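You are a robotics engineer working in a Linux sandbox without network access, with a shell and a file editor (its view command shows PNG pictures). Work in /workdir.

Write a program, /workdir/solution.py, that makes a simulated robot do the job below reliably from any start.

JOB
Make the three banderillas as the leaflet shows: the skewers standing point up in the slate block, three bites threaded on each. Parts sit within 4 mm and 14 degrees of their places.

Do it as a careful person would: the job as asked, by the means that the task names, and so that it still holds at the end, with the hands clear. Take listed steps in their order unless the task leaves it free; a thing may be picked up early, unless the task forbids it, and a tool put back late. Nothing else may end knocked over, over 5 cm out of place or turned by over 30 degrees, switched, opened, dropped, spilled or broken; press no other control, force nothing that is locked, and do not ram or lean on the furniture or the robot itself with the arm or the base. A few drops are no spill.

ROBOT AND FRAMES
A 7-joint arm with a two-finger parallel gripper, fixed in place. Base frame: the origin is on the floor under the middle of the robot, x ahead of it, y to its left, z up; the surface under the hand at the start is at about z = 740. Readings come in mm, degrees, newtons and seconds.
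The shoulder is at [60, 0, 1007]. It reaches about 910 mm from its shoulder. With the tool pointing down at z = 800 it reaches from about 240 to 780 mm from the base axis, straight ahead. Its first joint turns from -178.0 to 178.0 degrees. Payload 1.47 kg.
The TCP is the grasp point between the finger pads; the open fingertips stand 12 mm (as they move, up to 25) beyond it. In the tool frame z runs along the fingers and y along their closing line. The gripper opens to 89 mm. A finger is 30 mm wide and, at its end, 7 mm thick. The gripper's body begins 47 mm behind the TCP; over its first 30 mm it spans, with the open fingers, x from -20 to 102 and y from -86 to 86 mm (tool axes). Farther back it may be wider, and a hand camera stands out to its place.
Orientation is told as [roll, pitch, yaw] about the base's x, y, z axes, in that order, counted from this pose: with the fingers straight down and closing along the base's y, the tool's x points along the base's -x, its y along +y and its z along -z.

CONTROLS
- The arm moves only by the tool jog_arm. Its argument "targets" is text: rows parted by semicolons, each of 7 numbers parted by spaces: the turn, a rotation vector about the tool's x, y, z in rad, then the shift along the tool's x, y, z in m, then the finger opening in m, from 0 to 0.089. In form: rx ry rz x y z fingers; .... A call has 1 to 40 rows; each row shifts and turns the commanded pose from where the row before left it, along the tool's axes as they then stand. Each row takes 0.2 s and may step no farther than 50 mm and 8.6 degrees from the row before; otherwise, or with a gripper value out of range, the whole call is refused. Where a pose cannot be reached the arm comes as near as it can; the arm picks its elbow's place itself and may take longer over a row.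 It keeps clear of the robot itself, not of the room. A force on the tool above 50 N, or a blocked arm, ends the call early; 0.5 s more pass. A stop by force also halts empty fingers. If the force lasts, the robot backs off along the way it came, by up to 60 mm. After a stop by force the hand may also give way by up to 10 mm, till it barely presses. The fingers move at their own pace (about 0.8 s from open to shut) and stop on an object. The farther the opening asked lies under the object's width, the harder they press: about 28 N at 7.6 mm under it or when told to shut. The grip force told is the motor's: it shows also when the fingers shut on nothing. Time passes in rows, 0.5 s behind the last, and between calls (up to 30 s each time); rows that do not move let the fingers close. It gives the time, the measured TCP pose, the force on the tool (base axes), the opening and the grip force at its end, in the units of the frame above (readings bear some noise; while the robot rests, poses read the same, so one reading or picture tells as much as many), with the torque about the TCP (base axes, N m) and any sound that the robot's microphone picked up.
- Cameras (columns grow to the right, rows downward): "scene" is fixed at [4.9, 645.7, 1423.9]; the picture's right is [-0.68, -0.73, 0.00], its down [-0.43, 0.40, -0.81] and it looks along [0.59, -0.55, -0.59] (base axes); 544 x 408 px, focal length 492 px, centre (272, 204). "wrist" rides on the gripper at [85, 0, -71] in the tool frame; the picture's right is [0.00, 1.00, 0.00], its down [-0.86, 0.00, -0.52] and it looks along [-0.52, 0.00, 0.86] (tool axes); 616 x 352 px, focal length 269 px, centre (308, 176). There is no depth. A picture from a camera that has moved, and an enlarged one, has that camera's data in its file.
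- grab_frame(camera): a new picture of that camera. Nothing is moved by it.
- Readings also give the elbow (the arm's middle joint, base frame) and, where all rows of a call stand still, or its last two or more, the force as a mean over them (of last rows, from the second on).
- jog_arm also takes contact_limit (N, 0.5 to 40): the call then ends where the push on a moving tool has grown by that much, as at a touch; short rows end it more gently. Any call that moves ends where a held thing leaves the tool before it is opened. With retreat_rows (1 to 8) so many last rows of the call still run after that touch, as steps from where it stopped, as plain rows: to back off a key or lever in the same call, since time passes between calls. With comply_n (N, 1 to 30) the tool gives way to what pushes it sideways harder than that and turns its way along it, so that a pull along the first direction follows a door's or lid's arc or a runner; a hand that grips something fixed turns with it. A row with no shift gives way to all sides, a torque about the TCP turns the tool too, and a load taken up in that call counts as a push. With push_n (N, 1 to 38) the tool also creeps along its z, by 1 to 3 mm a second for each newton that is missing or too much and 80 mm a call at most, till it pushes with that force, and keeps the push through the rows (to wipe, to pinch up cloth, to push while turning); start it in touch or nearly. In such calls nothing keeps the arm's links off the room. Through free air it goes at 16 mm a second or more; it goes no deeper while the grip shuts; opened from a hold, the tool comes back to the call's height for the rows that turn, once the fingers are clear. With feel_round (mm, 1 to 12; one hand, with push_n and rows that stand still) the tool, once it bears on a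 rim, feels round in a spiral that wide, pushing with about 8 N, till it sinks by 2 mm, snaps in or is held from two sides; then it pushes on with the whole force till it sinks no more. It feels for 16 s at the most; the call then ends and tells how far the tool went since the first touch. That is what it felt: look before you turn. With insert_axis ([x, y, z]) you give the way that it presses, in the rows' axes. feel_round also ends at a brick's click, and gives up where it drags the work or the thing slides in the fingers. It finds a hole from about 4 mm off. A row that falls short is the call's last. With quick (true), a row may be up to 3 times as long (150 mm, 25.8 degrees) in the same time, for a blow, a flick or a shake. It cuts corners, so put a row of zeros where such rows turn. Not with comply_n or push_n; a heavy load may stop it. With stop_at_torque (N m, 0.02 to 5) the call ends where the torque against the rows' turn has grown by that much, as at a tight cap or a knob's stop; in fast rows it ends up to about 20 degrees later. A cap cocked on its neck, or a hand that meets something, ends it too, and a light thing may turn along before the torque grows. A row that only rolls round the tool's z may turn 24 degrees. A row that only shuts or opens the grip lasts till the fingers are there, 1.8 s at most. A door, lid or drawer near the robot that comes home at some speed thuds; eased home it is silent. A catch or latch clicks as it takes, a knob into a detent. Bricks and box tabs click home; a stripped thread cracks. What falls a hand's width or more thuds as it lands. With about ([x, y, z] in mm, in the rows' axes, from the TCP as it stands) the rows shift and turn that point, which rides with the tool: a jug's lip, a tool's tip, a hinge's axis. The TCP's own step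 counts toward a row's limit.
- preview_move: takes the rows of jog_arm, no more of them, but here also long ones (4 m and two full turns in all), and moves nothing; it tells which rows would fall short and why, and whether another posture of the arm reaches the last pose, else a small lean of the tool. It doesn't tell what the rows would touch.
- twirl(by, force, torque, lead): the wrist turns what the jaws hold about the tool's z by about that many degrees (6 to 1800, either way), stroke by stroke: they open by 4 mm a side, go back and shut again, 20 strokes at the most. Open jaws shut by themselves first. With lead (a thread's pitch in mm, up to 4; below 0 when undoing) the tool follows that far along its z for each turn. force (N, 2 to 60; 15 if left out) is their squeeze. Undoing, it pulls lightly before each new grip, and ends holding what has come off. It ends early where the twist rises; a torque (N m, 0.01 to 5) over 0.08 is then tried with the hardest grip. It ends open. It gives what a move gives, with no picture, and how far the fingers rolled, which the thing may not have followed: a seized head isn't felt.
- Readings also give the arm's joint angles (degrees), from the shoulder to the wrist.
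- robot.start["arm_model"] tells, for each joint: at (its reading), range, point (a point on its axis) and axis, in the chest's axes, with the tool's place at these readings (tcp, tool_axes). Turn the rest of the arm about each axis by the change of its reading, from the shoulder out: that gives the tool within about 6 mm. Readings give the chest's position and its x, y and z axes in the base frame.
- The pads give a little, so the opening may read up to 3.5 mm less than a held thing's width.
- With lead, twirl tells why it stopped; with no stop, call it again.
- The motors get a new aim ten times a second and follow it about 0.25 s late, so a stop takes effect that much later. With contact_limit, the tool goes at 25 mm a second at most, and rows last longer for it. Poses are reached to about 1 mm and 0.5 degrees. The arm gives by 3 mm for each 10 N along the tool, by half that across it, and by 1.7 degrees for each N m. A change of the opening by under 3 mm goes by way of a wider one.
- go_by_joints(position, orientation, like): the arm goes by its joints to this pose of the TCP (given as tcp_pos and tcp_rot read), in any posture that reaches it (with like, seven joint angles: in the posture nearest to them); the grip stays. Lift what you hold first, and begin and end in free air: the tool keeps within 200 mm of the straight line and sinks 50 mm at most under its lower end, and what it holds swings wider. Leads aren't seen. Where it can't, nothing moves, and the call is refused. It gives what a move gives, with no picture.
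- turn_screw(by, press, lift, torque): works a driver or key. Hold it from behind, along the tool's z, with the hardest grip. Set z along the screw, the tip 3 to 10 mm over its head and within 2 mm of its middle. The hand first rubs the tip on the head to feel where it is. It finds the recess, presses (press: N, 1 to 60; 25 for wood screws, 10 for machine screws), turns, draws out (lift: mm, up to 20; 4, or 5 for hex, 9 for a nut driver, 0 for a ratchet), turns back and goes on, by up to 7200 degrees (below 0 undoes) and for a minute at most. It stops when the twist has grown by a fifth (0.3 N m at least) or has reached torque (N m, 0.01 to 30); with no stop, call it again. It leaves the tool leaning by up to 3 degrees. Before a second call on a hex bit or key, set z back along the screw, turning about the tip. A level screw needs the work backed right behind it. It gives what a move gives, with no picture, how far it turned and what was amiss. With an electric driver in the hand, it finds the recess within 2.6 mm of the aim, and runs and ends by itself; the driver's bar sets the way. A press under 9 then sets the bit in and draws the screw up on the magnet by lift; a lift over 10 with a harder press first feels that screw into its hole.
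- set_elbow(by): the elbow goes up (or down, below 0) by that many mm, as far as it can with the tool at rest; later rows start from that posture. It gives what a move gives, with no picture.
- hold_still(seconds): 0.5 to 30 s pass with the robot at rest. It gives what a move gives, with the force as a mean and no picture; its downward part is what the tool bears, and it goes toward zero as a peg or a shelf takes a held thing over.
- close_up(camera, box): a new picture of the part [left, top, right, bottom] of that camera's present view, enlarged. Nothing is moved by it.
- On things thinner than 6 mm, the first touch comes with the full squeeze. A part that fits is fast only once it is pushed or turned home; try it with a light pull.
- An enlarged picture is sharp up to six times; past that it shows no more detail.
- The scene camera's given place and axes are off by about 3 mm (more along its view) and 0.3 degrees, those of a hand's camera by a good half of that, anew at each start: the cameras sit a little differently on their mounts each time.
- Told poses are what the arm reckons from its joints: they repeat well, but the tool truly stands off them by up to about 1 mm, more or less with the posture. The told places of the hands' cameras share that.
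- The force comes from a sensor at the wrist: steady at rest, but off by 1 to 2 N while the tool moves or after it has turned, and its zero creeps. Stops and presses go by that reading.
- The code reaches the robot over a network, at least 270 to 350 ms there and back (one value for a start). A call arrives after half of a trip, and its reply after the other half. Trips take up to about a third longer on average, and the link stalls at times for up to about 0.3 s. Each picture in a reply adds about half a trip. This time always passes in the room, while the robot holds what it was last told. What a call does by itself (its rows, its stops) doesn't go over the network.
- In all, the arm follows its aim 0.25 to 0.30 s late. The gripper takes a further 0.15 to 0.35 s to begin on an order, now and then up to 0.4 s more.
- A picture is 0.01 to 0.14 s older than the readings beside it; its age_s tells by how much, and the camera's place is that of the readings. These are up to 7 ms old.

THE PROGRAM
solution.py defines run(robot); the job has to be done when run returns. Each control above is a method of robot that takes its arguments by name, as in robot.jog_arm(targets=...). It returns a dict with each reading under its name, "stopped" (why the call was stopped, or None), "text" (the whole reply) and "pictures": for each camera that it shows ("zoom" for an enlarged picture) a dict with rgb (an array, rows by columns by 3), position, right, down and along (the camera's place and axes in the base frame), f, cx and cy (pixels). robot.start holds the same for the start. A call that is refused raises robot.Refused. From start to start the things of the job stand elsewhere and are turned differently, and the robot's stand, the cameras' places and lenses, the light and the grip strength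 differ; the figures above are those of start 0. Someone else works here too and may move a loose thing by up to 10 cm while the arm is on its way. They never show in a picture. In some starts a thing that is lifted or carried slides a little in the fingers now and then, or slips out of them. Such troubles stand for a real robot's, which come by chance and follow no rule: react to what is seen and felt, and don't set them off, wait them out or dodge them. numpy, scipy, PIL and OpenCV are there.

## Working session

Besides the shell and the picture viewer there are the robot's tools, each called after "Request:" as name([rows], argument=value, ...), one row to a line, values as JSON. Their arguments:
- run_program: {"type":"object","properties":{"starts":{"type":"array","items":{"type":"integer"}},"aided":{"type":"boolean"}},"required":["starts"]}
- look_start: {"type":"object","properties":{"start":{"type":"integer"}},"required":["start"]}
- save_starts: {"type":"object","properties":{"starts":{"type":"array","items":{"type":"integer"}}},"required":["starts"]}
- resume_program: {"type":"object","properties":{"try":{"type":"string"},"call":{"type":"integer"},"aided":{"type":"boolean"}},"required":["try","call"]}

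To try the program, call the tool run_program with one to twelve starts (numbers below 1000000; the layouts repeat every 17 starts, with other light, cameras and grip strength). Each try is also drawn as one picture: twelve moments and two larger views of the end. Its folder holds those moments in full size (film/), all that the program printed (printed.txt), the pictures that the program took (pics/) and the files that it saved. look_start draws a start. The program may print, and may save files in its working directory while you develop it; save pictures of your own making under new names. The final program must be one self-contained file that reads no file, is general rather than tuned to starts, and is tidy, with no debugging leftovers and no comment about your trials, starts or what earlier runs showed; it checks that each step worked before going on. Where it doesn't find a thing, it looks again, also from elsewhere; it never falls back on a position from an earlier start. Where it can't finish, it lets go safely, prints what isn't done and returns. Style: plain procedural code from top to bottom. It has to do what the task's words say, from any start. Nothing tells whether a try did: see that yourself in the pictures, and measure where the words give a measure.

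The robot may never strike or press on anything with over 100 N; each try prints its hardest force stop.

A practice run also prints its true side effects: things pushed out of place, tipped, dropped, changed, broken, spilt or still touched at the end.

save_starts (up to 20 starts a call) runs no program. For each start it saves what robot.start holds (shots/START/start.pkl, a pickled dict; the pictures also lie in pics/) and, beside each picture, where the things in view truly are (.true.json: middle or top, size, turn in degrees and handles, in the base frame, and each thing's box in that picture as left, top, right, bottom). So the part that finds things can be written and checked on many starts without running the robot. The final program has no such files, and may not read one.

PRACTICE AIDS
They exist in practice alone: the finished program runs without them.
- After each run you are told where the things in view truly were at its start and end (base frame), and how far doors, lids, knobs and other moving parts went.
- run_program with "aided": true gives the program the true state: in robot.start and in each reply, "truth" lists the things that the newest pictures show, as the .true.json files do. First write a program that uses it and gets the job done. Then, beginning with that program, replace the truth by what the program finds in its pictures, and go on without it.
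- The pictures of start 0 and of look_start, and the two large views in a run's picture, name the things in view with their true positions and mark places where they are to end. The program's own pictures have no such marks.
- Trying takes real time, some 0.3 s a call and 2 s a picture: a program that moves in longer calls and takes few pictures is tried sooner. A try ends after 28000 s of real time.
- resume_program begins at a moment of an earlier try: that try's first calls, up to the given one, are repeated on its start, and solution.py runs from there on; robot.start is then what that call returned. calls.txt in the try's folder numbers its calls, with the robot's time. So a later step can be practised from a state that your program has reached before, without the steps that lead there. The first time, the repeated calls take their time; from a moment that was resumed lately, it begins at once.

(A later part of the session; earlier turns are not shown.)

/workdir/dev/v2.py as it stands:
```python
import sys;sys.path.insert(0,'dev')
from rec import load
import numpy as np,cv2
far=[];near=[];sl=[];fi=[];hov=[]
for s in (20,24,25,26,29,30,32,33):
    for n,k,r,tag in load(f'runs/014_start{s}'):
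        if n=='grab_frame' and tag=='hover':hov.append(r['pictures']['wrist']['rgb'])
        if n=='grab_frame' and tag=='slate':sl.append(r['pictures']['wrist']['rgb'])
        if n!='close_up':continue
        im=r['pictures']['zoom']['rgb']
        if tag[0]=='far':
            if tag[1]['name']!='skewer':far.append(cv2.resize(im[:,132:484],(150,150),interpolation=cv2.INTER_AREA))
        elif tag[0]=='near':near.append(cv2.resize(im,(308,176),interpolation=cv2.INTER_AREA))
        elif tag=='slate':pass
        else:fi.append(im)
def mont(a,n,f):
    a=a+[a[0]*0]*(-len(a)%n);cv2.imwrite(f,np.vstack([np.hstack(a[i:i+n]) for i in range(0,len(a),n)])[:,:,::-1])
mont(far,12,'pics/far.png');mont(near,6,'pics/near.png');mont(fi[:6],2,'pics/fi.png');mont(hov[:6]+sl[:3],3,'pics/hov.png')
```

```bash
cd /workdir && cat src/c_arm.py src/d_plan.py
```

```text
# ---------------------------------------------------------------- the arm

def spin(angle):
    """Rotations about z by angles in radians."""
    c, s, zero = np.cos(angle), np.sin(angle), np.zeros_like(angle)
    rows = np.stack([c, -s, zero, s, c, zero, zero, zero, zero + 1], -1)
    return rows.reshape(np.shape(angle) + (3, 3))


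def arm_pose(joints):
    """The TCP, the tool's axes, the elbow and the wrist at these joint angles."""
    q, twist = np.radians(joints), turn([90, 0, 0])
    upper = spin(q[0]) @ twist.T @ spin(q[1]) @ twist @ spin(q[2])
    fore = upper @ twist @ spin(np.pi - q[3])
    hand = fore @ twist @ spin(q[4]) @ twist @ spin(q[5])
    R = hand @ twist.T @ spin(q[6])
    elbow = SHOULDER + upper @ [52.5, 0, 293]
    wrist = elbow + fore @ [77.5, -342.5, 0]
    return wrist + 76 * hand[:, 0] + 247 * R[:, 2], R, elbow, wrist


def strain(joints):
    """How awkward postures are: elbow swung out, arm stretched or folded, wrist near its limits."""
    _, _, q3, q4, q5, q6, q7 = np.moveaxis(joints, -1, 0)
    excess = [(60 - q4) / 20, (q4 - 140) / 20, (abs(q5) - 80) / 60, -q6 / 80, (q6 - 135) / 30,
              (abs(q7) - 115) / 50]
    return abs(q3) / 40 + abs(q5) / 400 + np.sum(np.maximum(excess, 0) ** 2, axis=0)


def solve_arm(p, R, like=None):
    """The least strained joint angles for a pose of the tool, or those most like others, or None."""
    twist = turn([90, 0, 0])
    q7 = np.radians(np.arange(*JOINT_RANGE[6]))
    hand = R @ spin(-q7) @ twist
    to_shoulder = np.einsum("nji,nj->ni", hand, SHOULDER - p + 247 * R[:, 2] + 76 * hand[:, :, 0])
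    upper, fore = np.hypot(52.5, 293), np.hypot(77.5, 342.5)
    cosine = (upper ** 2 + fore ** 2 - length(to_shoulder) ** 2) / (2 * upper * fore)
    bend = np.arccos(np.clip(cosine, -1, 1)) - np.arctan2(52.5, 293) - np.arctan2(77.5, 342.5)
    in_forearm = [-77.5, 342.5, 0] - spin(-bend) @ [52.5, 293, 0]
    sine = to_shoulder[:, 2] / in_forearm[:, 0]
    real = (abs(cosine) < 1) & (abs(sine) < 1)
    q7, hand, to_shoulder, bend, in_forearm = (
        values[real] for values in (q7, hand, to_shoulder, bend, in_forearm))
    postures = []
    for q5 in (np.arcsin(sine[real]), np.pi - np.arcsin(sine[real])):
        q6 = (np.arctan2(-in_forearm[:, 1], in_forearm[:, 0] * np.cos(q5))
              - np.arctan2(to_shoulder[:, 1], to_shoulder[:, 0]))
        arm = hand @ spin(-q6) @ twist.T @ spin(-q5) @ twist.T @ spin(-bend) @ twist.T
        side = np.where(arm[:, 2, 0] < 0, 1, -1)
        postures.append(np.column_stack([
            np.arctan2(side * arm[:, 1, 2], side * arm[:, 0, 2]),
            side * np.arccos(np.clip(arm[:, 2, 2], -1, 1)),
            np.arctan2(side * arm[:, 2, 1], -side * arm[:, 2, 0]), np.pi - bend, q5, q6, q7]))
    postures = (np.degrees(np.vstack(postures)) + 180) % 360 - 180
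    postures = postures[((postures > JOINT_RANGE[:, 0]) & (postures < JOINT_RANGE[:, 1])).all(1)]
    cost = strain(postures) if like is None else strain(postures) + length(postures - like) / 10
    return postures[np.argmin(cost)] if len(postures) else None


def note(reply):
    S.update(p=np.array(reply["tcp_pos"], float), joints=np.array(reply["joint angles"], float),
             R=Rotation.from_euler("xyz", reply["tcp_rot"], degrees=True).as_matrix() @ DOWNWARD,
             width=reply["width"])


def jog(poses, step=40.0, **options):
    """Move straight from pose to pose, by at most step a row. False if the robot stopped early."""
    rows, (p, R) = [], S["aim"]
    for next_p, next_R in poses + poses[-1:]:
        swing = turn_vector(R.T @ next_R)
        count = int(max(length(next_p - p) / step, length(swing) / 8)) + 1
        for k in range(count):
            shift = (next_p - p) @ R @ turn(swing * k / count) / count
            rows.append([*np.radians(swing) / count, *shift / 1000, S["opening"] / 1000])
        p, R = next_p, next_R
    for first in range(0, len(rows), 40):
        text = ";".join(" ".join("%.6f" % value for value in row) for row in rows[first:first + 40])
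        reply = S["robot"].jog_arm(targets=text, **options)
        note(reply)
        if reply["stopped"]:
            S["aim"] = S["p"], S["R"]
            return False
    # The joints' play shows in each reading, so the readings correct the aim only by half.
    miss, twist = S["p"] - p, turn_vector(S["R"] @ R.T)
    arrived = length(miss) < 6 and length(twist) < 6
    share = 0.5 if arrived else 1.0
    S["aim"] = p + share * miss, turn(share * twist) @ R
    return arrived


def rise(by):
    p, R = S["aim"]
    return jog([(p + UP * by, R)], step=15)


def set_fingers(opening):
    S["opening"] = opening
    jog([S["aim"]])


def take_posture(joints):
    """Let the robot find its own way to these joint angles; for free air only."""
    p, R = arm_pose(joints)[:2]
    angles = Rotation.from_matrix(R @ DOWNWARD).as_euler("xyz", degrees=True)
    try:
        note(S["robot"].go_by_joints(position=p.tolist(), orientation=angles.tolist(),
                                     like=joints.tolist()))
    except S["robot"].Refused:
        return False
    S["aim"] = S["p"], S["R"]
    return True


# ---------------------------------------------------------------- keeping clear of things

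def seat_of(layer, hole):
    """A part of the given layer as it is to sit at one of the block's holes."""
    heights = [SIZE[kinds[hole]][2] for kinds in LAYERS[:layer + 1]]
    above = SIZE["slate"][2] / 2 - HOLE_DEPTH + sum(heights) - heights[-1] / 2
    slate = S["slate"]
    return thing(LAYERS[layer][hole], slate["p"] + slate["R"] @ [(hole - 1) * HOLE_PITCH, 0, above],
                 slate["R"])


def seated_parts():
    return [seat_of(layer, hole) for hole in range(3) for layer in range(S["built"][hole])]


def obstacles(without=None, extra=()):
    """Points on everything that stands on the table."""
    parts = [part for part in S["loose"] + seated_parts()
             if without is None or length(part["p"] - without["p"]) > 1]
    clouds = [points_of([S["slate"]] + S["boards"] + parts + list(extra))]
    clouds += [stand["p"] + 1.05 * (points_of([stand]) - stand["p"]) for stand in S["leaflet"]]
    return cKDTree(np.vstack(clouds))


def hand_clearance(p, R, inner, outer, around):
    """How far the hand is from the obstacles, with the fingers anywhere between two openings."""
    boxes = np.array(finger_boxes(inner, outer) + HAND_BOXES, float)
    outermost = p + np.vstack(both_sides(boxes)) @ R.T
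    above = outermost[:, 2] - ground(outermost)
    if above[:16].min() < 0.5 or above[32:].min() < 6:
        return 0.0
    local = (around.data[around.query_ball_point(p - 110 * R[:, 2], 225)] - p) @ R
    local[:, 1] = abs(local[:, 1])
    gaps = np.maximum(np.maximum(boxes[:, None, 0] - local, local - boxes[:, None, 1]), 0)
    return float(np.sqrt(np.einsum("bpi,bpi->bp", gaps, gaps).min(initial=900)))


def arm_clearance(joints, around):
    p, R, elbow, wrist = arm_pose(joints)
    spine = np.vstack([np.linspace(elbow, wrist, 9), np.linspace(wrist, p - 247 * R[:, 2], 3)])
    return min(around.query(spine)[0].min(), spine[:, 2].min() - TABLE) - 75


def reach(p, R, around):
    """Joint angles for a pose that keep the arm off the obstacles, or None."""
    joints = solve_arm(p, R)
    return joints if joints is not None and arm_clearance(joints, around) > 0 else None


def room_at(joints, around):
    """The clearance of the hand, what it holds and the arm in a posture."""
    p, R = arm_pose(joints)[:2]
    gaps = [hand_clearance(p, R, *sorted([S["width"], S["opening"]]), around),
            arm_clearance(joints, around) + 20, p[2] - TABLE - 30]
    if S["held"]:
        points = points_of([carried(S["held"], p, R)])[::5]
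        gaps += [around.query(points)[0].min(), points[:, 2].min() - TABLE]
    return min(gaps)


def postures_between(first, last):
    """Postures along the straight way between two, close enough to check each for room."""
    poses = [arm_pose(joints) for joints in np.linspace(first, last, 7)]
    stride = max(max(length(b[0] - a[0]) / 19, length(turn_vector(a[1].T @ b[1])) / 3.8)
                 for a, b in zip(poses, poses[1:]))
    return np.linspace(first, last, 2 * int(3 * stride) + 3)[1:]


def postures_above(joints):
    """A posture and others that hold the tool ever higher and nearer to the robot."""
    p, R = arm_pose(joints)[:2]
    inward = (SHOULDER - p) * [1, 1, 0]
    postures = [joints]
    for lift, share in ((60, 0.0), (120, 0.05), (170, 0.2), (220, 0.7)):
        higher = p + UP * min(lift, max(TABLE + 340 - p[2], 0))
        raised = solve_arm(higher + unit(inward) * share * max(length(inward) - 420, 0), R,
                           postures[-1])
        if raised is not None:
            postures.append(raised)
    return postures


def travel(goal):
    """Bring the tool to the pose of a posture: up, across and down, no higher than room demands."""
    p, R = arm_pose(goal)[:2]
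    if length(p - S["p"]) < 15 and length(turn_vector(R.T @ S["R"])) < 15:
        return jog([(p, R)])
    around = obstacles()
    margin = max(min(room_at(S["joints"], around), room_at(goal, around), 20) * 0.75, 0)
    ups, downs = postures_above(S["joints"]), postures_above(goal)
    routes = [(i, [], j) for i in range(len(ups)) for j in range(len(downs))]
    routes += [(i, [rest_posture(p + S["p"])], j) for i, _, j in routes]
    for i, middle, j in sorted(routes, key=lambda route: route[0] + 9 * len(route[1]) + route[2]):
        stops = [ups[i]] + middle + [downs[j]]
        way = np.vstack([postures_between(a, b) for a, b in zip(stops, stops[1:])])
        if all(room_at(joints, around) >= margin for joints in [*ups[1:i + 1], *downs[:j], *way]):
            return jog([arm_pose(joints)[:2] for joints in [*ups[1:i + 1], *way[1::2], *downs[:j][::-1]]])
    return False


def survey_posture(bearing, radius, height, tilt):
    p = SHOULDER * [1, 1, 0] + turn([0, 0, bearing]) @ [radius, 0, TABLE + height]
    return solve_arm(p, tool_axes(bearing + 180, tilt))


def rest_posture(toward):
    return survey_posture(heading(toward), 420, 320, -25)


def unwind():
    """Go high up, away from everything, and take an easy posture there."""
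    rise(max(TABLE + 220 - S["p"][2], 0))
    joints = rest_posture(S["p"])
    jog([(arm_pose(joints)[0], S["R"])])
    if not take_posture(joints):
        travel(joints)


# ---------------------------------------------------------------- planning

def is_upright(part):
    return abs(part["R"][2, 2]) > 0.7


def grip_width(held):
    return SIZE[held["kind"]][2 if abs(held["R"][1, 2]) > 0.7 else 0]


def tool_for(held, goal):
    """The pose of the tool that brings a held part to a goal."""
    R = goal["R"] @ held["R"].T
    return goal["p"] - R @ held["p"], R


def entry_height(layer, hole):
    """How far over its seat a part is when it meets the hole or the skewer's point."""
    if layer == 0:
        return HOLE_DEPTH
    seat = seat_of(layer, hole)
    return seat_of(0, hole)["p"][2] + POINT - seat["p"][2] + SIZE[seat["kind"]][2] / 2


def seat_pose(held, layer, hole, yaw):
    seat = seat_of(layer, hole)
    return tool_for(held, dict(seat, R=turn([0, 0, yaw]) @ seat["R"]))


def plan_seat(held, start_axes, layer, hole, around):
    """The best way to bring a held part to its seat, or None.

    "short" is how far over the seat the hand has to let go; the part slides the rest.
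    """
    kind, axis, width = held["kind"], held["R"][:, 2], grip_width(held)
    if not (axis[0] > 0.2 and axis[2] < -0.1 and abs(axis[1]) < 0.35):
        return None
    most = 15 if kind in SQUARE else 25
    options = []
    for yaw in range(0, 360, 90 if kind in SQUARE else 15):
        p, R = seat_pose(held, layer, hole, yaw)
        low = reach(p, R, around)
        high = None if low is None else reach(p + UP * (entry_height(layer, hole) + 20), R, around)
        if high is None:
            continue
        for short in range(0, most, 2):
            room = hand_clearance(p + UP * short, R, width, width + 10, around)
            if room > 1.5:
                crosswise = abs(R[:, 1] @ S["slate"]["R"][:, 0])
                swing = length(turn_vector(R.T @ start_axes))
                cost = max(strain(low), strain(high)) + 1 - crosswise + swing / 400
                cost += short / 20 + 1 / room + (short > most - 5)
                options.append({"cost": cost, "yaw": yaw, "short": short, "above": high})
                break
    return min(options, key=lambda option: option["cost"], default=None)


def hole_order(layer):
    """The order in which to serve the holes; skewers must not stand in the way of the next."""
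    if layer > 0:
        return 0, 2, 1
    skewer = thing("skewer", [0, 0, 0], turn([0, 90, 0]))
    R = tool_axes(180, 25)
    held = in_tool(skewer, grip_position(skewer, R, 22, 0, True), R)

    def cost(order):
        standing = [seat_of(0, hole) for hole in order]
        plans = [plan_seat(held, R, 0, hole, obstacles(extra=standing[:k])) for k, hole in enumerate(order)]
        return sum(plan["cost"] if plan else 100 for plan in plans)

    return min(itertools.permutations(range(3)), key=cost)


def grip_point(part, direct):
    """A skewer on its way to the block is held by the handle's top, to leave the foot free."""
    along = 0 if part["kind"] != "skewer" else 20 if direct else 4
    return part["p"] + part["R"][:, 2] * along


def grip_position(part, R, opening, lift, direct):
    """The TCP with which the pads cover a part best without touching what it rests on."""
    up_x, up_y, up_z = abs(R[2])
    depth = SIZE[part["kind"]][2 if is_upright(part) else 0] / 2 - 1 - lift - (opening / 2 + 7) * up_y
    even = min(depth / (up_x + up_z), 9)
    from_side = even + (15 - even) * max(1 - up_x / 0.4, 0)
    from_tip = min((depth - from_side * up_x) / up_z, 11)
    on_pad = [(from_side - 15) * np.sign(R[2, 0]), 0, fingertip(20) - from_tip]
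    return grip_point(part, direct) - R @ on_pad


def grip_choices(part):
    """Cost, yaw, skew, tilt, roll and lift of each way to grip a part, and whether it is direct.

    A direct grip can take the part to its seat; the others can only move it to a better spot.
    With a skew the closing fingers turn the part by that much.
    """
    kind, upright = part["kind"], is_upright(part)
    facing = heading(part["R"][:, 0 if upright else 2])
    if kind == "skewer":
        sides, skews = (0, 180), (0, -15, 15, -30, 30, -45, 45)
    elif upright and kind not in SQUARE:
        sides, skews = range(0, 360, 15), (0,)
    else:
        sides, skews = (0, 90, 180, 270), (0, -12, 12, -24, 24)
    tilts = (25, 20, 15, 10, 0, -20, -30, -40, -50, -60)
    for side, skew, tilt, roll, lift in itertools.product(sides, skews, tilts, (0, -8, 8, -16, 16),
                                                          (0,) if kind == "skewer" else (0, 5, 11)):
        cost = abs(skew) / 18 + abs(roll) / 7 + lift / 4
        if upright:
            direct, ideal = tilt <= -20, -40
        else:
            direct, ideal = tilt >= 10 and side in ((180,) if kind == "skewer" else (0, 180)), 25
        if direct:
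            yield cost + abs(tilt - ideal) / 25, facing + side, skew, tilt, roll, lift, True
        yield cost + 4 + abs(tilt) / 50, facing + side, skew, tilt, roll, lift, False


def plan_pick(part, around, layer=None, hole=None, moving=True):
    """The best grip on a part: a direct one if a seat is given, or one for moving it. None if none."""
    best = {"cost": 14.0}
    for cost, yaw, skew, tilt, roll, lift, direct in sorted(grip_choices(part)):
        if cost >= best["cost"]:
            break
        if not (layer is not None if direct else moving):
            continue
        R, pivot = tool_axes(yaw + skew, tilt, roll), grip_point(part, direct)
        cost += 1.5 * sum(length(spot - part["p"]) < 25 and length(turn_vector(R.T @ axes)) < 12
                          for spot, axes in S["misses"])
        turned = carried(in_tool(part, pivot, EYE), pivot, turn([0, 0, skew]))
        width = grip_width(in_tool(turned, pivot, R))
        span = width + (30 if part["kind"] == "skewer" else 20) * np.tan(np.radians(abs(skew)))
        p = grip_position(part, R, span + 14, lift, direct)
        low = reach(p, R, around)
        high = None if low is None else reach(p + UP * HOVER, R, around)
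        if high is None or cost + max(strain(low), strain(high)) >= best["cost"]:
            continue
        if skew and around.query(points_of([turned]))[0].min() < 1:
            continue
        room, opening = max((min(hand_clearance(p, R, width, span + 2 * gap, around), gap), span + 2 * gap)
                            for gap in (2.5, 4, 7))
        if room < 1.5:
            continue
        cost += max(strain(low), strain(high)) + 4 / room
        held = in_tool(turned, p, R)
        if part["kind"] != "skewer" and held["R"][0, 2] < 0:
            held["R"] = held["R"] @ turn([180, 0, 0])
        if direct and cost < best["cost"]:
            seat = plan_seat(held, R, layer, hole, around)
            cost += seat["cost"] / 2 if seat else 100
        if cost < best["cost"]:
            best = {"cost": cost, "p": p, "R": R, "above": high, "opening": opening, "held": held,
                    "direct": direct}
    return best if "p" in best else None


def plan_parking(held, layer, hole):
    """A pose in which to put a held part down on free table, from where it can be taken on."""
    up = S["up in tool"] @ held["R"]
    if held["kind"] in SQUARE or abs(up[2]) > 0.7:
        up = up * (abs(up) == abs(up).max())
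    else:
        up = up * [1, 1, 0]
    up = held["R"] @ unit(up)
    tilt, roll = np.degrees([-np.arcsin(up[0]), np.arctan2(up[1], -up[2])])
    around, options = obstacles(), []
    used = cv2.convexHull(np.float32(around.data[:, :2]))
    for radius, bearing, swing in itertools.product(range(400, 681, 40), range(-35, 61, 5),
                                                    (0, -45, 45, -90, 90)):
        R = tool_axes(bearing + 180 + swing, tilt, roll)
        p = SHOULDER + turn([0, 0, bearing])[:, 0] * radius
        points = points_of([carried(held, p, R)])
        drop = UP * (points[:, 2].min() - TABLE - 0.5)
        room = around.query(points[::5] - drop)[0].min()
        on_table = cv2.pointPolygonTest(used, tuple(p[:2]), True) > -20
        if room > 25 and on_table and ground(points).max() == TABLE:
            options.append((abs(swing) / 90 + 150 / min(room, 90), p - drop, R))
    width = grip_width(held)
    for _, p, R in sorted(options, key=lambda option: option[0]):
        high = reach(p + UP * HOVER, R, around)
        shorts = [short for short in (0, 2, 4, 8, 14)
                  if high is not None and hand_clearance(p + UP * short, R, width, width + 14, around) > 8]
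        if not shorts or strain(high) > 1.5 or reach(p, R, around) is None:
            continue
        onward = layer is None or plan_pick(carried(held, p, R), around, layer, hole, moving=False)
        if onward is True or onward and onward["cost"] < 3.5:
            return {"p": p + UP * shorts[0], "R": R, "above": high}
    return None
```

```bash
cd /workdir && cat src/e_task.py
```

```text
# ---------------------------------------------------------------- looking

def take_frame():
    return make_view(S["robot"].grab_frame(camera="wrist")["pictures"]["wrist"])


def take_zoom(frame, points, margin):
    """An enlarged picture of the part of a frame that holds these points and a margin round them."""
    pixels, depth = project(frame, np.atleast_2d(points))
    whole = np.array(frame["free"].shape[::-1], float)
    needed = np.ptp(pixels, axis=0) + 2 * margin * frame["f"] / depth.mean()
    half = whole / 2 * np.clip((needed / whole).max(), 1 / 6, 1)
    middle = np.clip((pixels.min(0) + pixels.max(0)) / 2, half, whole - half)
    reply = S["robot"].close_up(camera="wrist", box=np.r_[middle - half, middle + half].tolist())
    return make_view(reply["pictures"]["zoom"])


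def update_slate(frame):
    """Measure the block anew; if it is not where it was, seek it in the frame. False if not seen."""
    old = dict(S["slate"], p=np.r_[S["slate"]["p"][:2], TABLE + SIZE["slate"][2] / 2])
    hiding = seated_parts() + ([carried(S["held"], S["p"], S["R"])] if S["held"] else [])
    view = dict(frame, free=frame["free"] * (1 - silhouette(frame, hiding, 3)))
    slate = fit([view], old, (5, 5, 0.4, 0, 0, 2))
    if slate["match"] < 0.45:
        for slate in find_slabs([view], "slate", 1):
            if slate["R"][:, 0] @ old["R"][:, 0] < 0:
                slate["R"] = slate["R"] @ turn([0, 0, 180])
    if slate["match"] >= 0.45:
        S["slate"] = slate
    return slate["match"] >= 0.45


def update_loose(frame):
    """Forget the loose parts that are gone from their places and take up the new ones in a frame."""
    def still_there(part):
        shown = presence(frame, part)
        return shown is None or shown > 0.3

    S["loose"] = [part for part in S["loose"] if still_there(part)]
    known = S["leaflet"] + seated_parts()
    for spot, kinds in likely_spots(frame, sorted(set(PARTS)), known + S["loose"])[:20]:
        if sample(frame, silhouette(frame, S["loose"], 1), spot[None])[0] > 0.5:
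            continue
        zoom = take_zoom(frame, spot, 110 if kinds[0] == "skewer" else 35)
        part = max((identify(zoom, kind, spot) for kind in kinds), key=lambda part: part["merit"])
        if part["merit"] > 0.55:
            S["loose"] = [other for other in S["loose"] if length(other["p"] - part["p"]) > 11] + [part]


def survey():
    """Look the table over from high up. False if the block is not found."""
    for radius, height, tilt in ((400, 320, -45), (350, 340, -30)):
        postures = [survey_posture(bearing, radius, height, tilt) for bearing in (15, 45, -15)]
        frames = []
        for joints in postures:
            if not take_posture(joints):
                jog([arm_pose(joints)[:2]])
            if not S["camera shift"].any():
                set_fingers(50)
                zoom = take_zoom(take_frame(), S["p"] + 15 * S["R"][:, 2], 26)
                error = camera_error(zoom)
                if error is not None:
                    S["camera shift"] = error
            frames.append(take_frame())
        S["leaflet"] = []
        S["leaflet"] = find_leaflet(frames)
        S["boards"] = find_slabs(frames, "board", 3)
        for S["slate"] in find_slabs(frames, "slate", 1):
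            for joints in postures[2], postures[0], postures[1]:
                travel(joints)
                update_loose(take_frame())
            return True
    return False


def loose_of(kind):
    return [part for part in S["loose"] if part["kind"] == kind]


def search(kind):
    """Look from one place after another till a loose part of this kind is known."""
    rounds = ((400, 320, -45), (310, 280, -20), (520, 300, -50))
    for (radius, height, tilt), bearing in itertools.product(rounds, (0, -30, 30, 60)):
        joints = survey_posture(bearing, radius, height, tilt)
        if loose_of(kind):
            break
        if joints is not None and room_at(joints, obstacles()) > 20 and travel(joints):
            update_loose(take_frame())
    return bool(loose_of(kind))


def look_at(point):
    """Bring the camera over a point of the table and update what is known there. Gives the frame."""
    bearing, radius = heading(point - SHOULDER), length((point - SHOULDER)[:2])
    around = obstacles()
    for back in range(70, 400, 40):
        back = min(back, radius - 370)
        joints = survey_posture(bearing, radius - back, 200, -16 - back / 7)
        if joints is not None and joints[3] > 55 and strain(joints) < 1.5 and room_at(joints, around) > 20:
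            if not travel(joints) or abs(S["joints"] - joints).max() > 60:
                unwind()
                travel(joints)
            elif abs(S["joints"] - joints).max() > 25:
                take_posture(joints)
            break
    frame = take_frame()
    update_loose(frame)
    return frame


def look_closely(frame, part):
    """Measure a loose part anew in an enlarged picture. False if it is not there."""
    zoom = take_zoom(frame, points_of([part]), 15)
    seen = identify(zoom, part["kind"], part["p"])
    if seen["merit"] > 0.55:
        part.update(seen)
    return seen["merit"] > 0.55


def forget(part):
    S["loose"] = [other for other in S["loose"] if other is not part]


def held_skewer(views, part):
    """The pose of the held skewer, which may have slid or swung between the pads."""
    pieces = PIECES["skewer"] + [rectangle(*np.array(SIZE["skewer"]) / 2, 5)]
    fits = []
    for along, across, pitch in itertools.product((0, -5, 5, -10), (0, -4, 4), (0, -12, 12, -24, 24)):
        R = turn(S["R"][:, 1] * pitch) @ part["R"]
        grip = part["p"] + part["R"][:, 2] * 12 + np.cross(R[:, 2], S["R"][:, 1]) * across
        guess = dict(thing("skewer", grip + R[:, 2] * (along - 12), R), pieces=pieces)
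        fits.append(fit(views, guess, (2, 1, 2, 0.7, 8, 0.7), S["R"], (3, 3, 2, 1.2, 0.8)))
        if fits[0]["match"] > 0.68:
            break
    return max(fits, key=lambda seen: seen["match"] - length(seen["p"] - part["p"]) / 200)


def held_bite(view, part):
    """The pose of the held bite: the mouth of its hole is found first, then the outline round it."""
    kind = part["kind"]
    half = SIZE[kind][2] / 2
    swung = [dict(part, R=turn(S["R"][:, 1] * pitch) @ part["R"]) for pitch in (0, -30, 30)]
    mouth, plain = max((find_hole(view, guess, 7) for guess in swung), key=lambda found: found[1])
    ray = unit(mouth - view["at"])
    across = unit(np.cross(S["R"][:, 1], ray))
    frame = np.column_stack([across, np.cross(ray, across), ray])
    fits = []
    for pitch, deeper in itertools.product(range(-40, 41, 5), (0, 4, 8)):
        R = turn(S["R"][:, 1] * pitch) @ part["R"]
        depth = (part["p"] + R[:, 2] * half - view["at"]) @ ray + deeper
        guess = dict(thing(kind, view["at"] + ray * depth, R), pieces=[PIECES[kind][0] - UP * half])
        seen = fit([view], guess, (0, 0, 1.5, 3 if kind in BARREL_END else 0.5, 3, 0.5), frame,
                   (1.5, 1.0, 0.7))
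        seen["merit"] = seen["match"] + 0.4 * (presence(view, seen, 1.2, 0.3) or 0)
        seen["p"] = seen["p"] - seen["R"][:, 2] * half
        swing = length(turn_vector(seen["R"] @ part["R"].T))
        seen["merit"] -= 0.08 * np.log1p(swing / 2) + 0.05 * np.log1p(length(seen["p"] - part["p"]))
        fits.append(seen)
    return max(fits, key=lambda seen: seen["merit"]) if plain > 0.3 else dict(part, match=0.0)


def measure_held(frame):
    """Find how the held part sits in the fingers now. False if it is not seen well."""
    part = carried(S["held"], S["p"], S["R"])
    zoom = take_zoom(frame, pieces_of(part)[0], 10)
    if part["kind"] == "skewer":
        seen = held_skewer([zoom, frame], part)
    else:
        seen = held_bite(zoom, carried(S["gripped"], S["p"], S["R"]))
    if seen["match"] > 0.3:
        S["held"] = in_tool(seen, S["p"], S["R"])
    return seen["match"] > 0.3


def seen_seated(frame, layer, hole):
    """The part at a seat, with how high and how askew it sits, or None if none shows there."""
    seat = seat_of(layer, hole)
    kind = seat["kind"]
    views = [take_zoom(frame, pieces_of(seat)[0], 14)]
    if kind == "skewer":
        handle, shaft = PIECES[kind]
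        seat["pieces"] = [handle[handle[:, 2] > 0], shaft]
        views.append(frame)
    yaws = (0, 20, -20, 45) if kind == "cheese" else (0,)
    fits = [fit(views, dict(seat, p=seat["p"] + UP * lift, R=turn([0, 0, yaw]) @ seat["R"]),
                (0.5, 0.5, 2, 0, 0, 12 * (kind == "cheese")), reaches=(3, 2, 1.2, 0.8))
            for yaw in yaws for lift in (0, 7)]
    seen = max(fits, key=lambda part: part["match"] - length(part["p"] - seat["p"]) / 100)
    seen["high"] = seen["p"][2] - seat["p"][2]
    seen["askew"] = abs((heading(seen["R"][:, 0] @ seat["R"]) + 45) % 90 - 45)
    return seen if seen["match"] > 0.35 else None


def inspect_block():
    """Look at the block from the side and count what sits at each hole. False if it is not seen."""
    around, postures = obstacles(), []
    for side, swing, (back, tilt) in itertools.product((90, 270), range(-40, 41, 20),
                                                       ((160, -62), (125, -55))):
        yaw = heading(S["slate"]["R"][:, 0]) + side + swing
        joints = reach(S["slate"]["p"] + turn([0, 0, yaw]) @ [back, 0, 130], tool_axes(yaw, tilt), around)
        if joints is not None and room_at(joints, around) > 20:
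            postures.append((strain(joints) + abs(swing) / 40 - back / 100, joints))
    if not postures or not travel(min(postures, key=lambda option: option[0])[1]):
        return False
    frame = take_frame()
    if not update_slate(frame):
        return False
    for hole, count in enumerate(S["built"]):
        layers = range(min(count, len(LAYERS) - 1), -1, -1)
        S["built"][hole] = next((layer + 1 for layer in layers if seen_seated(frame, layer, hole)), 0)
    return True


# ---------------------------------------------------------------- handling

def still_held():
    """Whether the fingers still have the part. If not, it is to be sought under the hand."""
    if S["held"] and abs(S["width"] - grip_width(S["held"])) > 5.5:
        S["lost at"] = carried(S["held"], S["p"], S["R"])["p"]
        S["held"] = None
    return S["held"] is not None


def pick(part, plan):
    """Take a loose part with a planned grip, after a last look from just over it."""
    S["opening"] = plan["opening"]
    S["misses"].append((part["p"], plan["R"]))
    if not travel(plan["above"]):
        return False
    frame = take_frame()
    seen = fit([take_zoom(frame, points_of([part]), 10)], part, (5, 5, 0, 0, 0, 4))
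    if seen["match"] < 0.4 or length(seen["p"] - part["p"]) > 5:
        S["misses"].pop()
        return False
    p, R = plan["p"] + seen["p"] - part["p"], plan["R"]
    if not jog([(p + UP * (HOVER - 8), R)]):
        return False
    jog([(p, R)], step=4, contact_limit=5)
    if S["p"][2] > p[2] + 2.5:
        rise(p[2] + HOVER - S["p"][2])
        return False
    width = grip_width(plan["held"])
    set_fingers(width - 9)
    if abs(S["width"] - width) > 3.5:
        set_fingers(plan["opening"])
        rise(HOVER)
        return False
    forget(part)
    S.update({"held": plan["held"], "gripped": plan["held"], "up in tool": R[2]})
    rise(HOVER)
    return still_held()


def let_go(clear_by):
    set_fingers(S["width"] + 10)
    S["held"] = None
    rise(clear_by)


def park(layer=None, hole=None):
    """Put the held part down on a free spot of the table."""
    measure_held(take_frame())
    plan = plan_parking(S["held"], layer, hole) or plan_parking(S["held"], None, None)
    if plan and travel(plan["above"]) and still_held():
        jog([(plan["p"], plan["R"])], step=4, contact_limit=4)
    elif still_held():
        jog([(S["p"] - UP * (S["p"][2] - TABLE), S["R"])], step=4, contact_limit=4)
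    if still_held():
        S["loose"].append(carried(S["held"], S["p"], S["R"]))
        let_go(HOVER)


def lower_onto_seat(layer, hole):
    """Carry the held part over its seat, line it up and lower it. True if it went down."""
    entry, nudges = entry_height(layer, hole), [np.zeros(3)] * 2 + list(circle(1.4, 0, 4))
    for _ in range(10):
        plan = nudges and still_held() and plan_seat(S["held"], S["R"], layer, hole, obstacles())
        if not plan:
            return False
        planned = seat_pose(S["held"], layer, hole, plan["yaw"])
        arrived = travel(plan["above"])
        if still_held() and not arrived:
            unwind()
        if not still_held() or not arrived:
            continue
        frame = take_frame()
        if not measure_held(frame) or not update_slate(frame):
            return False
        p, R = seat_pose(S["held"], layer, hole, plan["yaw"])
        if length(p - planned[0]) > 4 or length(turn_vector(R.T @ planned[1])) > 4:
            continue
        p = p + nudges.pop(0)
        if jog([(p + UP * (entry + 14), R), (p + UP * (entry + 4), R)], step=4, contact_limit=4):
            if layer == 0:
                wiggle = [(p + turn([0, 0, 60 * k]) @ [1.0, 0, entry + 1 - k / 4], R) for k in range(26)]
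                jog(wiggle + [(p + UP * plan["short"], R)], step=2, contact_limit=12)
            elif jog([(p + UP * (entry - 10), R)], step=2, contact_limit=4):
                jog([(p + UP * plan["short"], R)], step=5, contact_limit=6)
        if still_held() and S["p"][2] < p[2] + entry - (6 if layer == 0 else 12):
            return True
        rise(p[2] + entry + 20 - S["p"][2])
    return False


def release_at_seat(layer, hole):
    """Let go and see that the part sits home and square; if not, take hold of it once more."""
    width = SIZE[LAYERS[layer][hole]][0]
    S["held"] = None
    for attempt in range(3):
        if attempt:
            set_fingers(width - 4)
        set_fingers(width + 10)
        seen = seen_seated(take_frame(), layer, hole)
        home = seen is not None and seen["askew"] < 8 and seen["high"] < 3.5
        if home or seen is None:
            break
    rise(seat_of(0, hole)["p"][2] + POINT + 45 - S["p"][2])
    return home


def square_up(layer, hole):
    """Turn a threaded cube square to the block by closing the fingers on it."""
    cube, R = seat_of(layer, hole), tool_axes(heading(S["slate"]["R"][:, 0]), -40)
    held = in_tool(cube, grip_position(cube, R, 36, 0, True), R)
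    plan = plan_seat(held, S["R"], layer, hole, obstacles(without=cube))
    S["opening"] = 36
    if plan and travel(plan["above"]):
        p, R = seat_pose(held, layer, hole, plan["yaw"])
        jog([(p + UP * plan["short"], R)], step=5, contact_limit=4)
        release_at_seat(layer, hole)


def add_part(layer, hole):
    """One try at bringing a part to its seat, or at making that possible. True once it sits there."""
    kind = LAYERS[layer][hole]
    if S["lost at"] is not None:
        look_at(S["lost at"])
        S["lost at"] = None
    if not search(kind):
        return False
    spot = min(loose_of(kind), key=lambda part: length(part["p"] - SHOULDER))["p"]
    frame = look_at(spot)
    part = min(loose_of(kind), key=lambda part: length(part["p"] - spot), default=None)
    if part is None or length(part["p"] - spot) > 40:
        return False
    if not look_closely(frame, part):
        forget(part)
        return False
    plan = plan_pick(part, obstacles(without=part), layer, hole)
    if plan is None:
        make_room(part)
    elif pick(part, plan):
        if plan["direct"] and lower_onto_seat(layer, hole) and release_at_seat(layer, hole):
            S["built"][hole] += 1
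            return True
        if still_held():
            park(layer, hole)
        if plan["direct"] and inspect_block() and S["built"][hole] > layer and kind == "cheese":
            square_up(layer, hole)
    return S["built"][hole] > layer


def make_room(part):
    """Move away the nearest loose neighbour of a part that the hand cannot get at."""
    for other in sorted(S["loose"], key=lambda other: length(points_of([other]) - part["p"]).min()):
        plan = other is not part and plan_pick(other, obstacles(without=other))
        if plan:
            if pick(other, plan):
                park()
            return


def build():
    """Work through the leaflet's steps till they are seen to be done or one cannot be."""
    steps = [(layer, hole) for layer in range(len(LAYERS)) for hole in hole_order(layer)]
    tries = dict.fromkeys(steps, 0)

    def next_step():
        return next(((layer, hole) for layer, hole in steps if S["built"][hole] <= layer), None)

    while next_step() and tries[next_step()] < 14:
        tries[next_step()] += 1
        add_part(*next_step())
        if not next_step():
            inspect_block()


def run(robot):
    S.clear()
    S.update({"robot": robot, "cast": None, "camera shift": np.zeros(3), "slate": None, "boards": [],
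              "leaflet": [], "loose": [], "built": [0, 0, 0], "held": None, "lost at": None,
              "misses": []})
    note(robot.start)
    S.update(aim=(S["p"], S["R"]), opening=min(S["width"], 89))
    if not survey():
        print("Not done: the slate block was not found.")
        return
    build()
    rise(max(TABLE + 220 - S["p"][2], 0))
    for hole, count in enumerate(S["built"]):
        if count < len(LAYERS):
            missing = ", ".join(kinds[hole] for kinds in LAYERS[count:])
            print("Not done: banderilla %d lacks: %s." % (hole + 1, missing))
```

```bash
cd /workdir && cat dev/build.py && cat dev/ed.py && cat dev/odd.sh && cat dev/tr.sh && cat dev/tru.py && cat dev/rv.py && cat dev/held.py && ls dev runs | head -120
```

```text
import glob,sys
src=''.join(open(f).read() for f in sorted(glob.glob('/workdir/src/*.py')))
open('/workdir/dev/prog.py','w').write(src)
if 'final' in sys.argv:open('/workdir/solution.py','w').write(src)
if 'dev' in sys.argv:open('/workdir/solution.py','w').write(src+open('/workdir/dev/wrap.py').read())
import glob,re
def sub(old,new,count=1):
    hits=[f for f in sorted(glob.glob('/workdir/src/*.py')) if old in open(f).read()]
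    assert hits,('not found',old[:60])
    if count==1:assert len(hits)==1 and open(hits[0]).read().count(old)==1,('ambiguous',old[:60])
    for f in hits:
        s=open(f).read();open(f,'w').write(s.replace(old,new))
def func(name,new):
    for f in sorted(glob.glob('/workdir/src/*.py')):
        s=open(f).read();m=re.search(r'^def %s\(.*?(?=^\S|\Z)'%name,s,re.S|re.M)
        if m:
            tail='\n\n\n' if m.end()<len(s) else '\n\n'
            open(f,'w').write(s[:m.start()]+(new.strip('\n')+tail if new.strip() else '')+s[m.end():]);return
    raise KeyError(name)
#!/bin/bash
for r in "$@"; do echo "== $r"; /workdir/dev/tr.sh $r | grep -E "False|None|STOP|END|park|make_room|square_up|Error|cpu|loose" | grep -v "lower False\|^[0-3]\?[0-9] loose" | cut -c1-${W:-140}; done
#!/bin/bash
# tr.sh run from to
awk -v a=${2:-0} -v b=${3:-99999} '$1+0>=a && $1+0<=b' /workdir/runs/$1/trace.txt | grep -E '^[0-9]' | sed -E 's/ ax\[0.0, 0.0, 1.0\]//; s/, /,/g; s/ -> / /; s/ +/ /g; s/stopped in (row [0-9]+).*/\1/; s/^([0-9]+) [0-9]+s/\1/' | cut -c1-170
"""tru.py run from to: truth of parts near the tool / changes."""
import sys;sys.path.insert(0,'/workdir/dev')
from rv import *
V=replay(sys.argv[1],int(sys.argv[3]),lambda i,t:False);seen=set()
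for i,v in V.items():
    if 'truth' not in v['r']:continue
    new=[t for t in v['truth'] if (t['name'],tuple(t['centre']),t['tilt']) not in seen]
    seen|={(t['name'],tuple(t['centre']),t['tilt']) for t in new}
    if i>=int(sys.argv[2]) and new:
        print(i,*['%s%s t%d y%d%s;'%(t['name'][:6],np.int32(t['centre']).tolist(),t['tilt'],t['yaw'],' tool%s'%((t['centre']-v['p'])@v['R']).round(1) if length(t['centre']-v['p'])<45 else '') for t in new])
"""Replay helpers: views of a recorded run."""
import sys,re;sys.path.insert(0,'/workdir/dev')
from rec import load
from prog import *
import prog
from p1 import draw,mont,KN
def replay(run,upto=10**9,want=None):
    run='/workdir/runs/'+run
    S.update(cast=None,boards=[],slate=None,leaflet=[],loose=[],built=[0,0,0],held=None,misses=[]);S['camera shift']=np.zeros(3)
    m=re.search(r'(\d+) \d+s +camera_error -> (\[.*?\])',open(run+'/trace.txt').read());out={};T=[]
    for i,(n,k,r,tag) in enumerate(load(run)):
        if i>upto:break
        if m and i>int(m[1]):S['camera shift']=np.array(eval(m[2]))
        if 'tcp_pos' in r:note(r)
        T=r.get('truth',T)
        v={'i':i,'tag':tag,'n':n,'p':S['p'],'R':S['R'],'w':S['width'],'k':k,'truth':T,'r':{a:b for a,b in r.items() if a!='pictures'}}
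        if n in('grab_frame','close_up') and 'pictures' in r and (S['cast'] is None or want is None or want(i,tag)):
            p=list(r['pictures'].values())[0];v.update(make_view(p));v['rgb']=p['rgb']
        out[i]=v
    return out
def at(v):S.update(p=v['p'],R=v['R'],width=v['w'])
if __name__=='__main__':
    ids=list(map(int,sys.argv[3:]));ims=[]
    for i,(n,k,r,tag) in enumerate(load('/workdir/runs/'+sys.argv[1])):
        if i in ids:
            im=cv2.resize(list(r['pictures'].values())[0]['rgb'],(616,352));cv2.putText(im,str(i),(5,20),0,.7,(0,255,0),2);ims.append(im)
        if i>=max(ids):break
    mont(ims,int(sys.argv[2]),'/workdir/pics/a.png')
"""Collect first-gate zooms of held bites: cache in /tmp/held.pkl"""
import sys,pickle,os;sys.path.insert(0,'/workdir/dev')
from rv import *
def collect(runs):
    C=pickle.load(open('/tmp/held.pkl','rb')) if os.path.exists('/tmp/held.pkl') else {}
    for run in runs:
        if run in C:continue
        L=open(f'/workdir/runs/{run}/trace.txt').read().split('\n');ids={};first=False
        for l in L:
            if ' pick -> True' in l:first=True
            if 'plan_parking' in l or 'lower_onto_seat' in l:first=False
            m=re.match(r'(\d+) .*measure_held -> \w+ ([a-z ]+)\[',l)
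            if m and first:ids[int(m[1])]=m[2];first=False
        V=replay(run,max(ids),lambda i,t:i in ids);C[run]=[]
        for i,k in ids.items():
            v=V[i]
            if k=='skewer' or 'lower_onto' not in v['tag']:continue
            T=[t for t in v['truth'] if KN.get(t['name'])==k]
            v['t']=min(T,key=lambda t:length(t['centre']-v['p'])) if T else None;v['kind']=k;v['run']=run;C[run].append(v)
    pickle.dump(C,open('/tmp/held.pkl','wb'))
    return [v for r in runs for v in C[r]]
def nominal(v):
    R=v['R'];y=R[:,1];x=unit(np.cross(y,UP));return thing(v['kind'],v['t']['centre'],np.column_stack([x,np.cross(UP,x),UP]))
if __name__=='__main__':
    D=sorted(collect(sys.argv[1:]),key=lambda v:v['kind']);ims=[]
    for v in D:
        at(v);n=nominal(v);s=held_bite(v,n);s.pop('pieces',0);f=unit(np.cross(UP,v['R'][:,1]));h=SIZE[v['kind']][2]/2
        print(v['run'][-2:],v['i'],v['kind'][:5],'tilt%d'%v['t']['tilt'],'w',v['w'],'d',((s['p']-n['p'])@np.column_stack([f,v['R'][:,1],UP])).round(1),'pitch %.0f roll %.0f'%tuple(np.degrees(s['R'][:,2]@np.column_stack([f,v['R'][:,1]]))),'m%.2f'%s['match'])
        im=draw(v,[s])[:,130:490].copy();cv2.putText(im,str(v['i']),(5,20),0,.7,(0,255,0),2);ims.append(im)
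    mont([im for im,v in zip(ims,D) if v['kind']!='cheese'][:15],5,'/workdir/pics/a.png')
dev:
__pycache__
build.py
ed.py
exp_head.py
fake.py
held.py
jj.py
lib0.py
odd.sh
p1.py
p2.py
p3.py
p4.py
p5.py
p6.py
plan1.py
prog.py
rec.py
rv.py
tr.sh
trace_.py
tru.py
v1.py
v2.py
v3.py
wrap.py

runs:
002_start1
003_start1
004_start1
005_start1
006_start1
007_start1
008_start1
009_start1
010_start1
011_start1
012_start1
013_start1
014_start20
014_start24
014_start25
014_start26
014_start29
014_start30
014_start32
014_start33
015_start0
015_start2
016_start0
016_start2
017_start0
018_start0
019_start0
020_start0
021_start0
021_start2
022_start0
022_start3
023_start12
023_start13
023_start14
023_start8
```

```bash
cd /workdir && python dev/build.py final && cp solution.py keep/v2.py && tail -3 solution.py && cat dev/wrap.py && cat dev/trace_.py && cat dev/rec.py
```

```text
        if count < len(LAYERS):
            missing = ", ".join(kinds[hole] for kinds in LAYERS[count:])
            print("Not done: banderilla %d lacks: %s." % (hole + 1, missing))


# ---- development wrapper
import sys;sys.path.insert(0,'/workdir/dev')
import trace_
run=trace_.wrap(globals())
import numpy as np,time,traceback,os
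from rec import Rec
def wrap(g,record=True):
    S=g['S'];out=open('trace.txt' if record else '/tmp/trace.txt','w');T={'t':0,'r':None};stack=['']
    r1=lambda v:np.round(v,1).tolist()
    def fmt(x):
        if isinstance(x,dict):
            if 'tone' in x:return 'view'
            if 'kind' in x:
                a=x['R'][:,2];return '%s%s ax%s yaw%d'%(x['kind'],r1(x['p']),np.round(a,2).tolist(),g['heading'](x['R'][:,0] if abs(a[2])>.7 else a))+''.join(' %s%.2f'%(k[:2],x[k]) for k in('match','merit','high','askew') if k in x)
            return '{'+' '.join('%s=%s'%(k,fmt(v)) for k,v in x.items() if k not in('held',))+'}'
        if isinstance(x,np.ndarray):
            if x.shape==(3,3):return '(y%d t%d r%d)'%(g['heading'](-x[:,0]),round(-np.degrees(np.arcsin(x[2,0]))),round(np.degrees(np.arctan2(x[2,1],-x[2,2]))))
            return str(x.round().astype(int).tolist() if len(x)==7 else r1(x))
        if isinstance(x,float):return '%.2f'%x
        if isinstance(x,(list,tuple)):return '['+', '.join(map(fmt,x))+']'
        return 'tree' if 'KDTree' in str(type(x)) else str(x)
    def log(s):out.write('%d %.0fs %s%s\n'%(T['r'].n,T['t'],' '*len(stack),s));out.flush()
    g['_log']=log;g['_fmt']=fmt
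    def hook(name,extra=None,when=None,args=False):
        if name not in g:return
        f=g[name]
        def w(*a,**k):
            stack.append(name);t0=time.process_time()
            try:r=f(*a,**k)
            finally:stack.pop()
            dt=time.process_time()-t0
            if when is None or when(a,r):log('%s%s -> %s %s%s'%(name,fmt(list(a)) if args else '',fmt(r),extra(a,r) if extra else '',' cpu%.0f'%dt if dt>4 and name.startswith('plan') else ''))
            return r
        g[name]=w
    inside=lambda *n:(lambda a,r:stack and stack[-1] in n)
    for n in('camera_error','find_leaflet','find_slabs','hole_order','plan_parking','park','make_room','lower_onto_seat','release_at_seat','seen_seated','square_up','unwind',):hook(n)
    hook('inspect_block',lambda a,r:S['built'])
    hook('add_part',args=True)
    a0=g['add_part'];fails=[0]
    def add(*a):
        r=a0(*a);fails[0]=0 if r else fails[0]+1
        if r and record and os.path.exists('/workdir/dev/INSPECT') and a[1]!=1:b=list(S['built']);g['inspect_block']();S['built']=b
        if fails[0]>=6 and record:raise RuntimeError('dev abort')
        return r
    g['add_part']=add
    hook('search',when=lambda a,r:not r)
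    hook('pick',lambda a,r:'w%.1f'%S['width'])
    hook('plan_pick',when=lambda a,r:'plan_parking' not in stack);hook('plan_seat',when=inside('lower_onto_seat'))
    hook('look_closely',lambda a,r:fmt(a[1]));hook('update_slate',lambda a,r:fmt(S['slate']))
    prev=set()
    def diff(a,r):
        cur={p['kind'][:3]+'(%d,%d%s)'%(round(p['p'][0],-1),round(p['p'][1],-1),'' if abs(p['R'][2,2])>.7 else 'L') for p in S['loose']};return cur
    u0=g['update_loose']
    def upd(*a,**k):
        b=diff(0,0);n=T['r'].n;stack.append('update_loose');u0(*a,**k);stack.pop();c=diff(0,0)
        if b!=c or T['r'].n>n+2:log('loose +%s -%s zooms %d'%(' '.join(c-b),' '.join(b-c),T['r'].n-n))
    g['update_loose']=upd
    hook('identify',when=lambda a,r:stack[-1]=='look_closely' and r['merit']<.6)
    best={}
    def fw(a,r):
        if stack and stack[-1] in('held_skewer','held_bite'):best['m']=max(best.get('m',0),r['match']);best['n']=best.get('n',0)+1
        return stack and stack[-1]=='pick'
    hook('fit',when=fw);hook('held_skewer',when=lambda a,r:best.update(c=r['match']));hook('held_bite',when=lambda a,r:best.update(c=r['match']))
    hook('find_hole',when=lambda a,r:best.update(h=max(r[1],best.get('h',0))) if stack[-1] in('held_skewer','held_bite') else None)
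    hook('measure_held',lambda a,r:fmt(S['held'])+' w%.1f '%S['width']+fmt({k:best.pop(k) for k in list(best)}))
    hook('travel',lambda a,r:'q%s plan%s'%(fmt(S['joints']),fmt(a[0])),when=lambda a,r:not r or abs(S['joints']-a[0])[3:].max()>15)
    hook('take_posture',lambda a,r:fmt(S['joints']),when=lambda a,r:stack[-1]!='survey' or not r)
    hook('settle',lambda a,r:'err%s'%r1(S['p']-a[0]),when=lambda a,r:not r or np.linalg.norm(S['p']-a[0])>a[2])
    n0=g['note']
    def note(r):
        T['t']=r['time_s'];T['last']=r;n0(r)
        if r.get('stopped'):log('STOP %s F%s %s'%(r['tcp_pos'],r['ft_force'],r['stopped'][:110]))
    g['note']=note
    j0=g['jog']
    def jog(poses,*a,**k):
        r=j0(poses,*a,**k)
        if 'contact_limit' in k:log('lower %s err%s F%s'%(r,r1(S['p']-poses[-1][0]),T['last']['ft_force']))
        return r
    g['jog']=jog
    run0=g['run']
    def run(robot):
        T['r']=Rec(robot) if record else robot
        T['r'].tag=lambda:'/'.join(stack)
        try:run0(T['r'])
        except Exception:log(traceback.format_exc());print(traceback.format_exc()[-100:])
        log('END built %s cpu %.0f'%(S['built'],time.process_time()))
    return run
import pickle,cv2,time
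class Rec:
    """Proxy that logs every call and reply."""
    def __init__(s,robot):
        s.r=robot;s.start=robot.start;s.Refused=robot.Refused;s.f=open('log.pkl','wb');s.tag=None;s.n=0;s.put('start',{},robot.start)
    def put(s,name,k,r):
        r=dict(r);r['pictures']={c:dict(p,rgb=cv2.imencode('.png',p['rgb'])[1]) for c,p in r.get('pictures',{}).items()}
        pickle.dump((name,k,r,s.tag() if callable(s.tag) else s.tag),s.f);s.f.flush()
    def __getattr__(s,name):
        def call(**k):
            s.n+=1
            try:r=getattr(s.r,name)(**k)
            except s.Refused as e:
                s.put(name,k,{'refused':str(e)});raise
            s.put(name,k,r);return r
        return call
def load(path):
    f=open(path+'/log.pkl','rb')
    while True:
        try:name,k,r,tag=pickle.load(f)
        except EOFError:return
        for p in r.get('pictures',{}).values():p['rgb']=cv2.imdecode(p['rgb'],1)
        yield name,k,r,tag
```

Request:
run_program(starts=[4])

```text
start 4: the program ran to its end; ended at 621 s after 366 calls; force stops 0; side effects: none; picture: runs/024_start4/film.png
truly, at the start (base frame, mm): slate block middle [520.0, 277.0, 756.0], turned -88.0 degrees; skewer middle [682.0, 503.0, 746.0], turned 95.0 degrees; cheese cube middle [687.0, 293.0, 750.0], turned -21.0 degrees; cherry pepper middle [630.0, 299.0, 750.0], turned -54.0 degrees; green olive middle [485.0, 494.0, 763.0], turned -116.0 degrees; skewer middle [760.0, -26.0, 746.0], turned 102.0 degrees; chorizo piece middle [504.0, 16.0, 759.0], turned -114.0 degrees; cocktail onion middle [444.0, 215.0, 749.0], turned -7.0 degrees; black olive middle [694.0, 244.0, 751.0], turned 163.0 degrees; skewer middle [694.0, -43.0, 746.0], turned 112.0 degrees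; cheese cube middle [642.0, 185.0, 750.0], turned 135.0 degrees; cherry pepper middle [726.0, -67.0, 750.0], turned -49.0 degrees; green olive middle [765.0, 137.0, 753.0], turned -121.0 degrees; small board middle [538.0, 525.0, 745.0], turned -83.0 degrees
truly, at the end (base frame, mm): slate block middle [520.0, 277.0, 756.0], turned -88.0 degrees; skewer middle [518.0, 357.0, 814.0], turned 1.0 degrees; cheese cube middle [518.0, 357.0, 798.0], turned 2.0 degrees; cherry pepper middle [524.0, 196.0, 818.0], turned 12.0 degrees; green olive middle [524.0, 196.0, 842.0], turned -112.0 degrees; skewer middle [520.0, 277.0, 814.0], turned 2.0 degrees; chorizo piece middle [520.0, 276.0, 797.0], turned -109.0 degrees; cocktail onion middle [520.0, 276.0, 815.0], turned 116.0 degrees; black olive middle [521.0, 277.0, 836.0], turned -163.0 degrees; skewer middle [524.0, 197.0, 814.0], turned 2.0 degrees; cheese cube middle [524.0, 196.0, 798.0], turned 92.0 degrees; cherry pepper middle [518.0, 357.0, 818.0], turned 10.0 degrees; green olive middle [517.0, 357.0, 842.0], turned -124.0 degrees; small board middle [538.0, 525.0, 745.0], turned -83.0 degrees; small board middle [539.0, -9.0, 745.0], turned -101.0 degrees
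```

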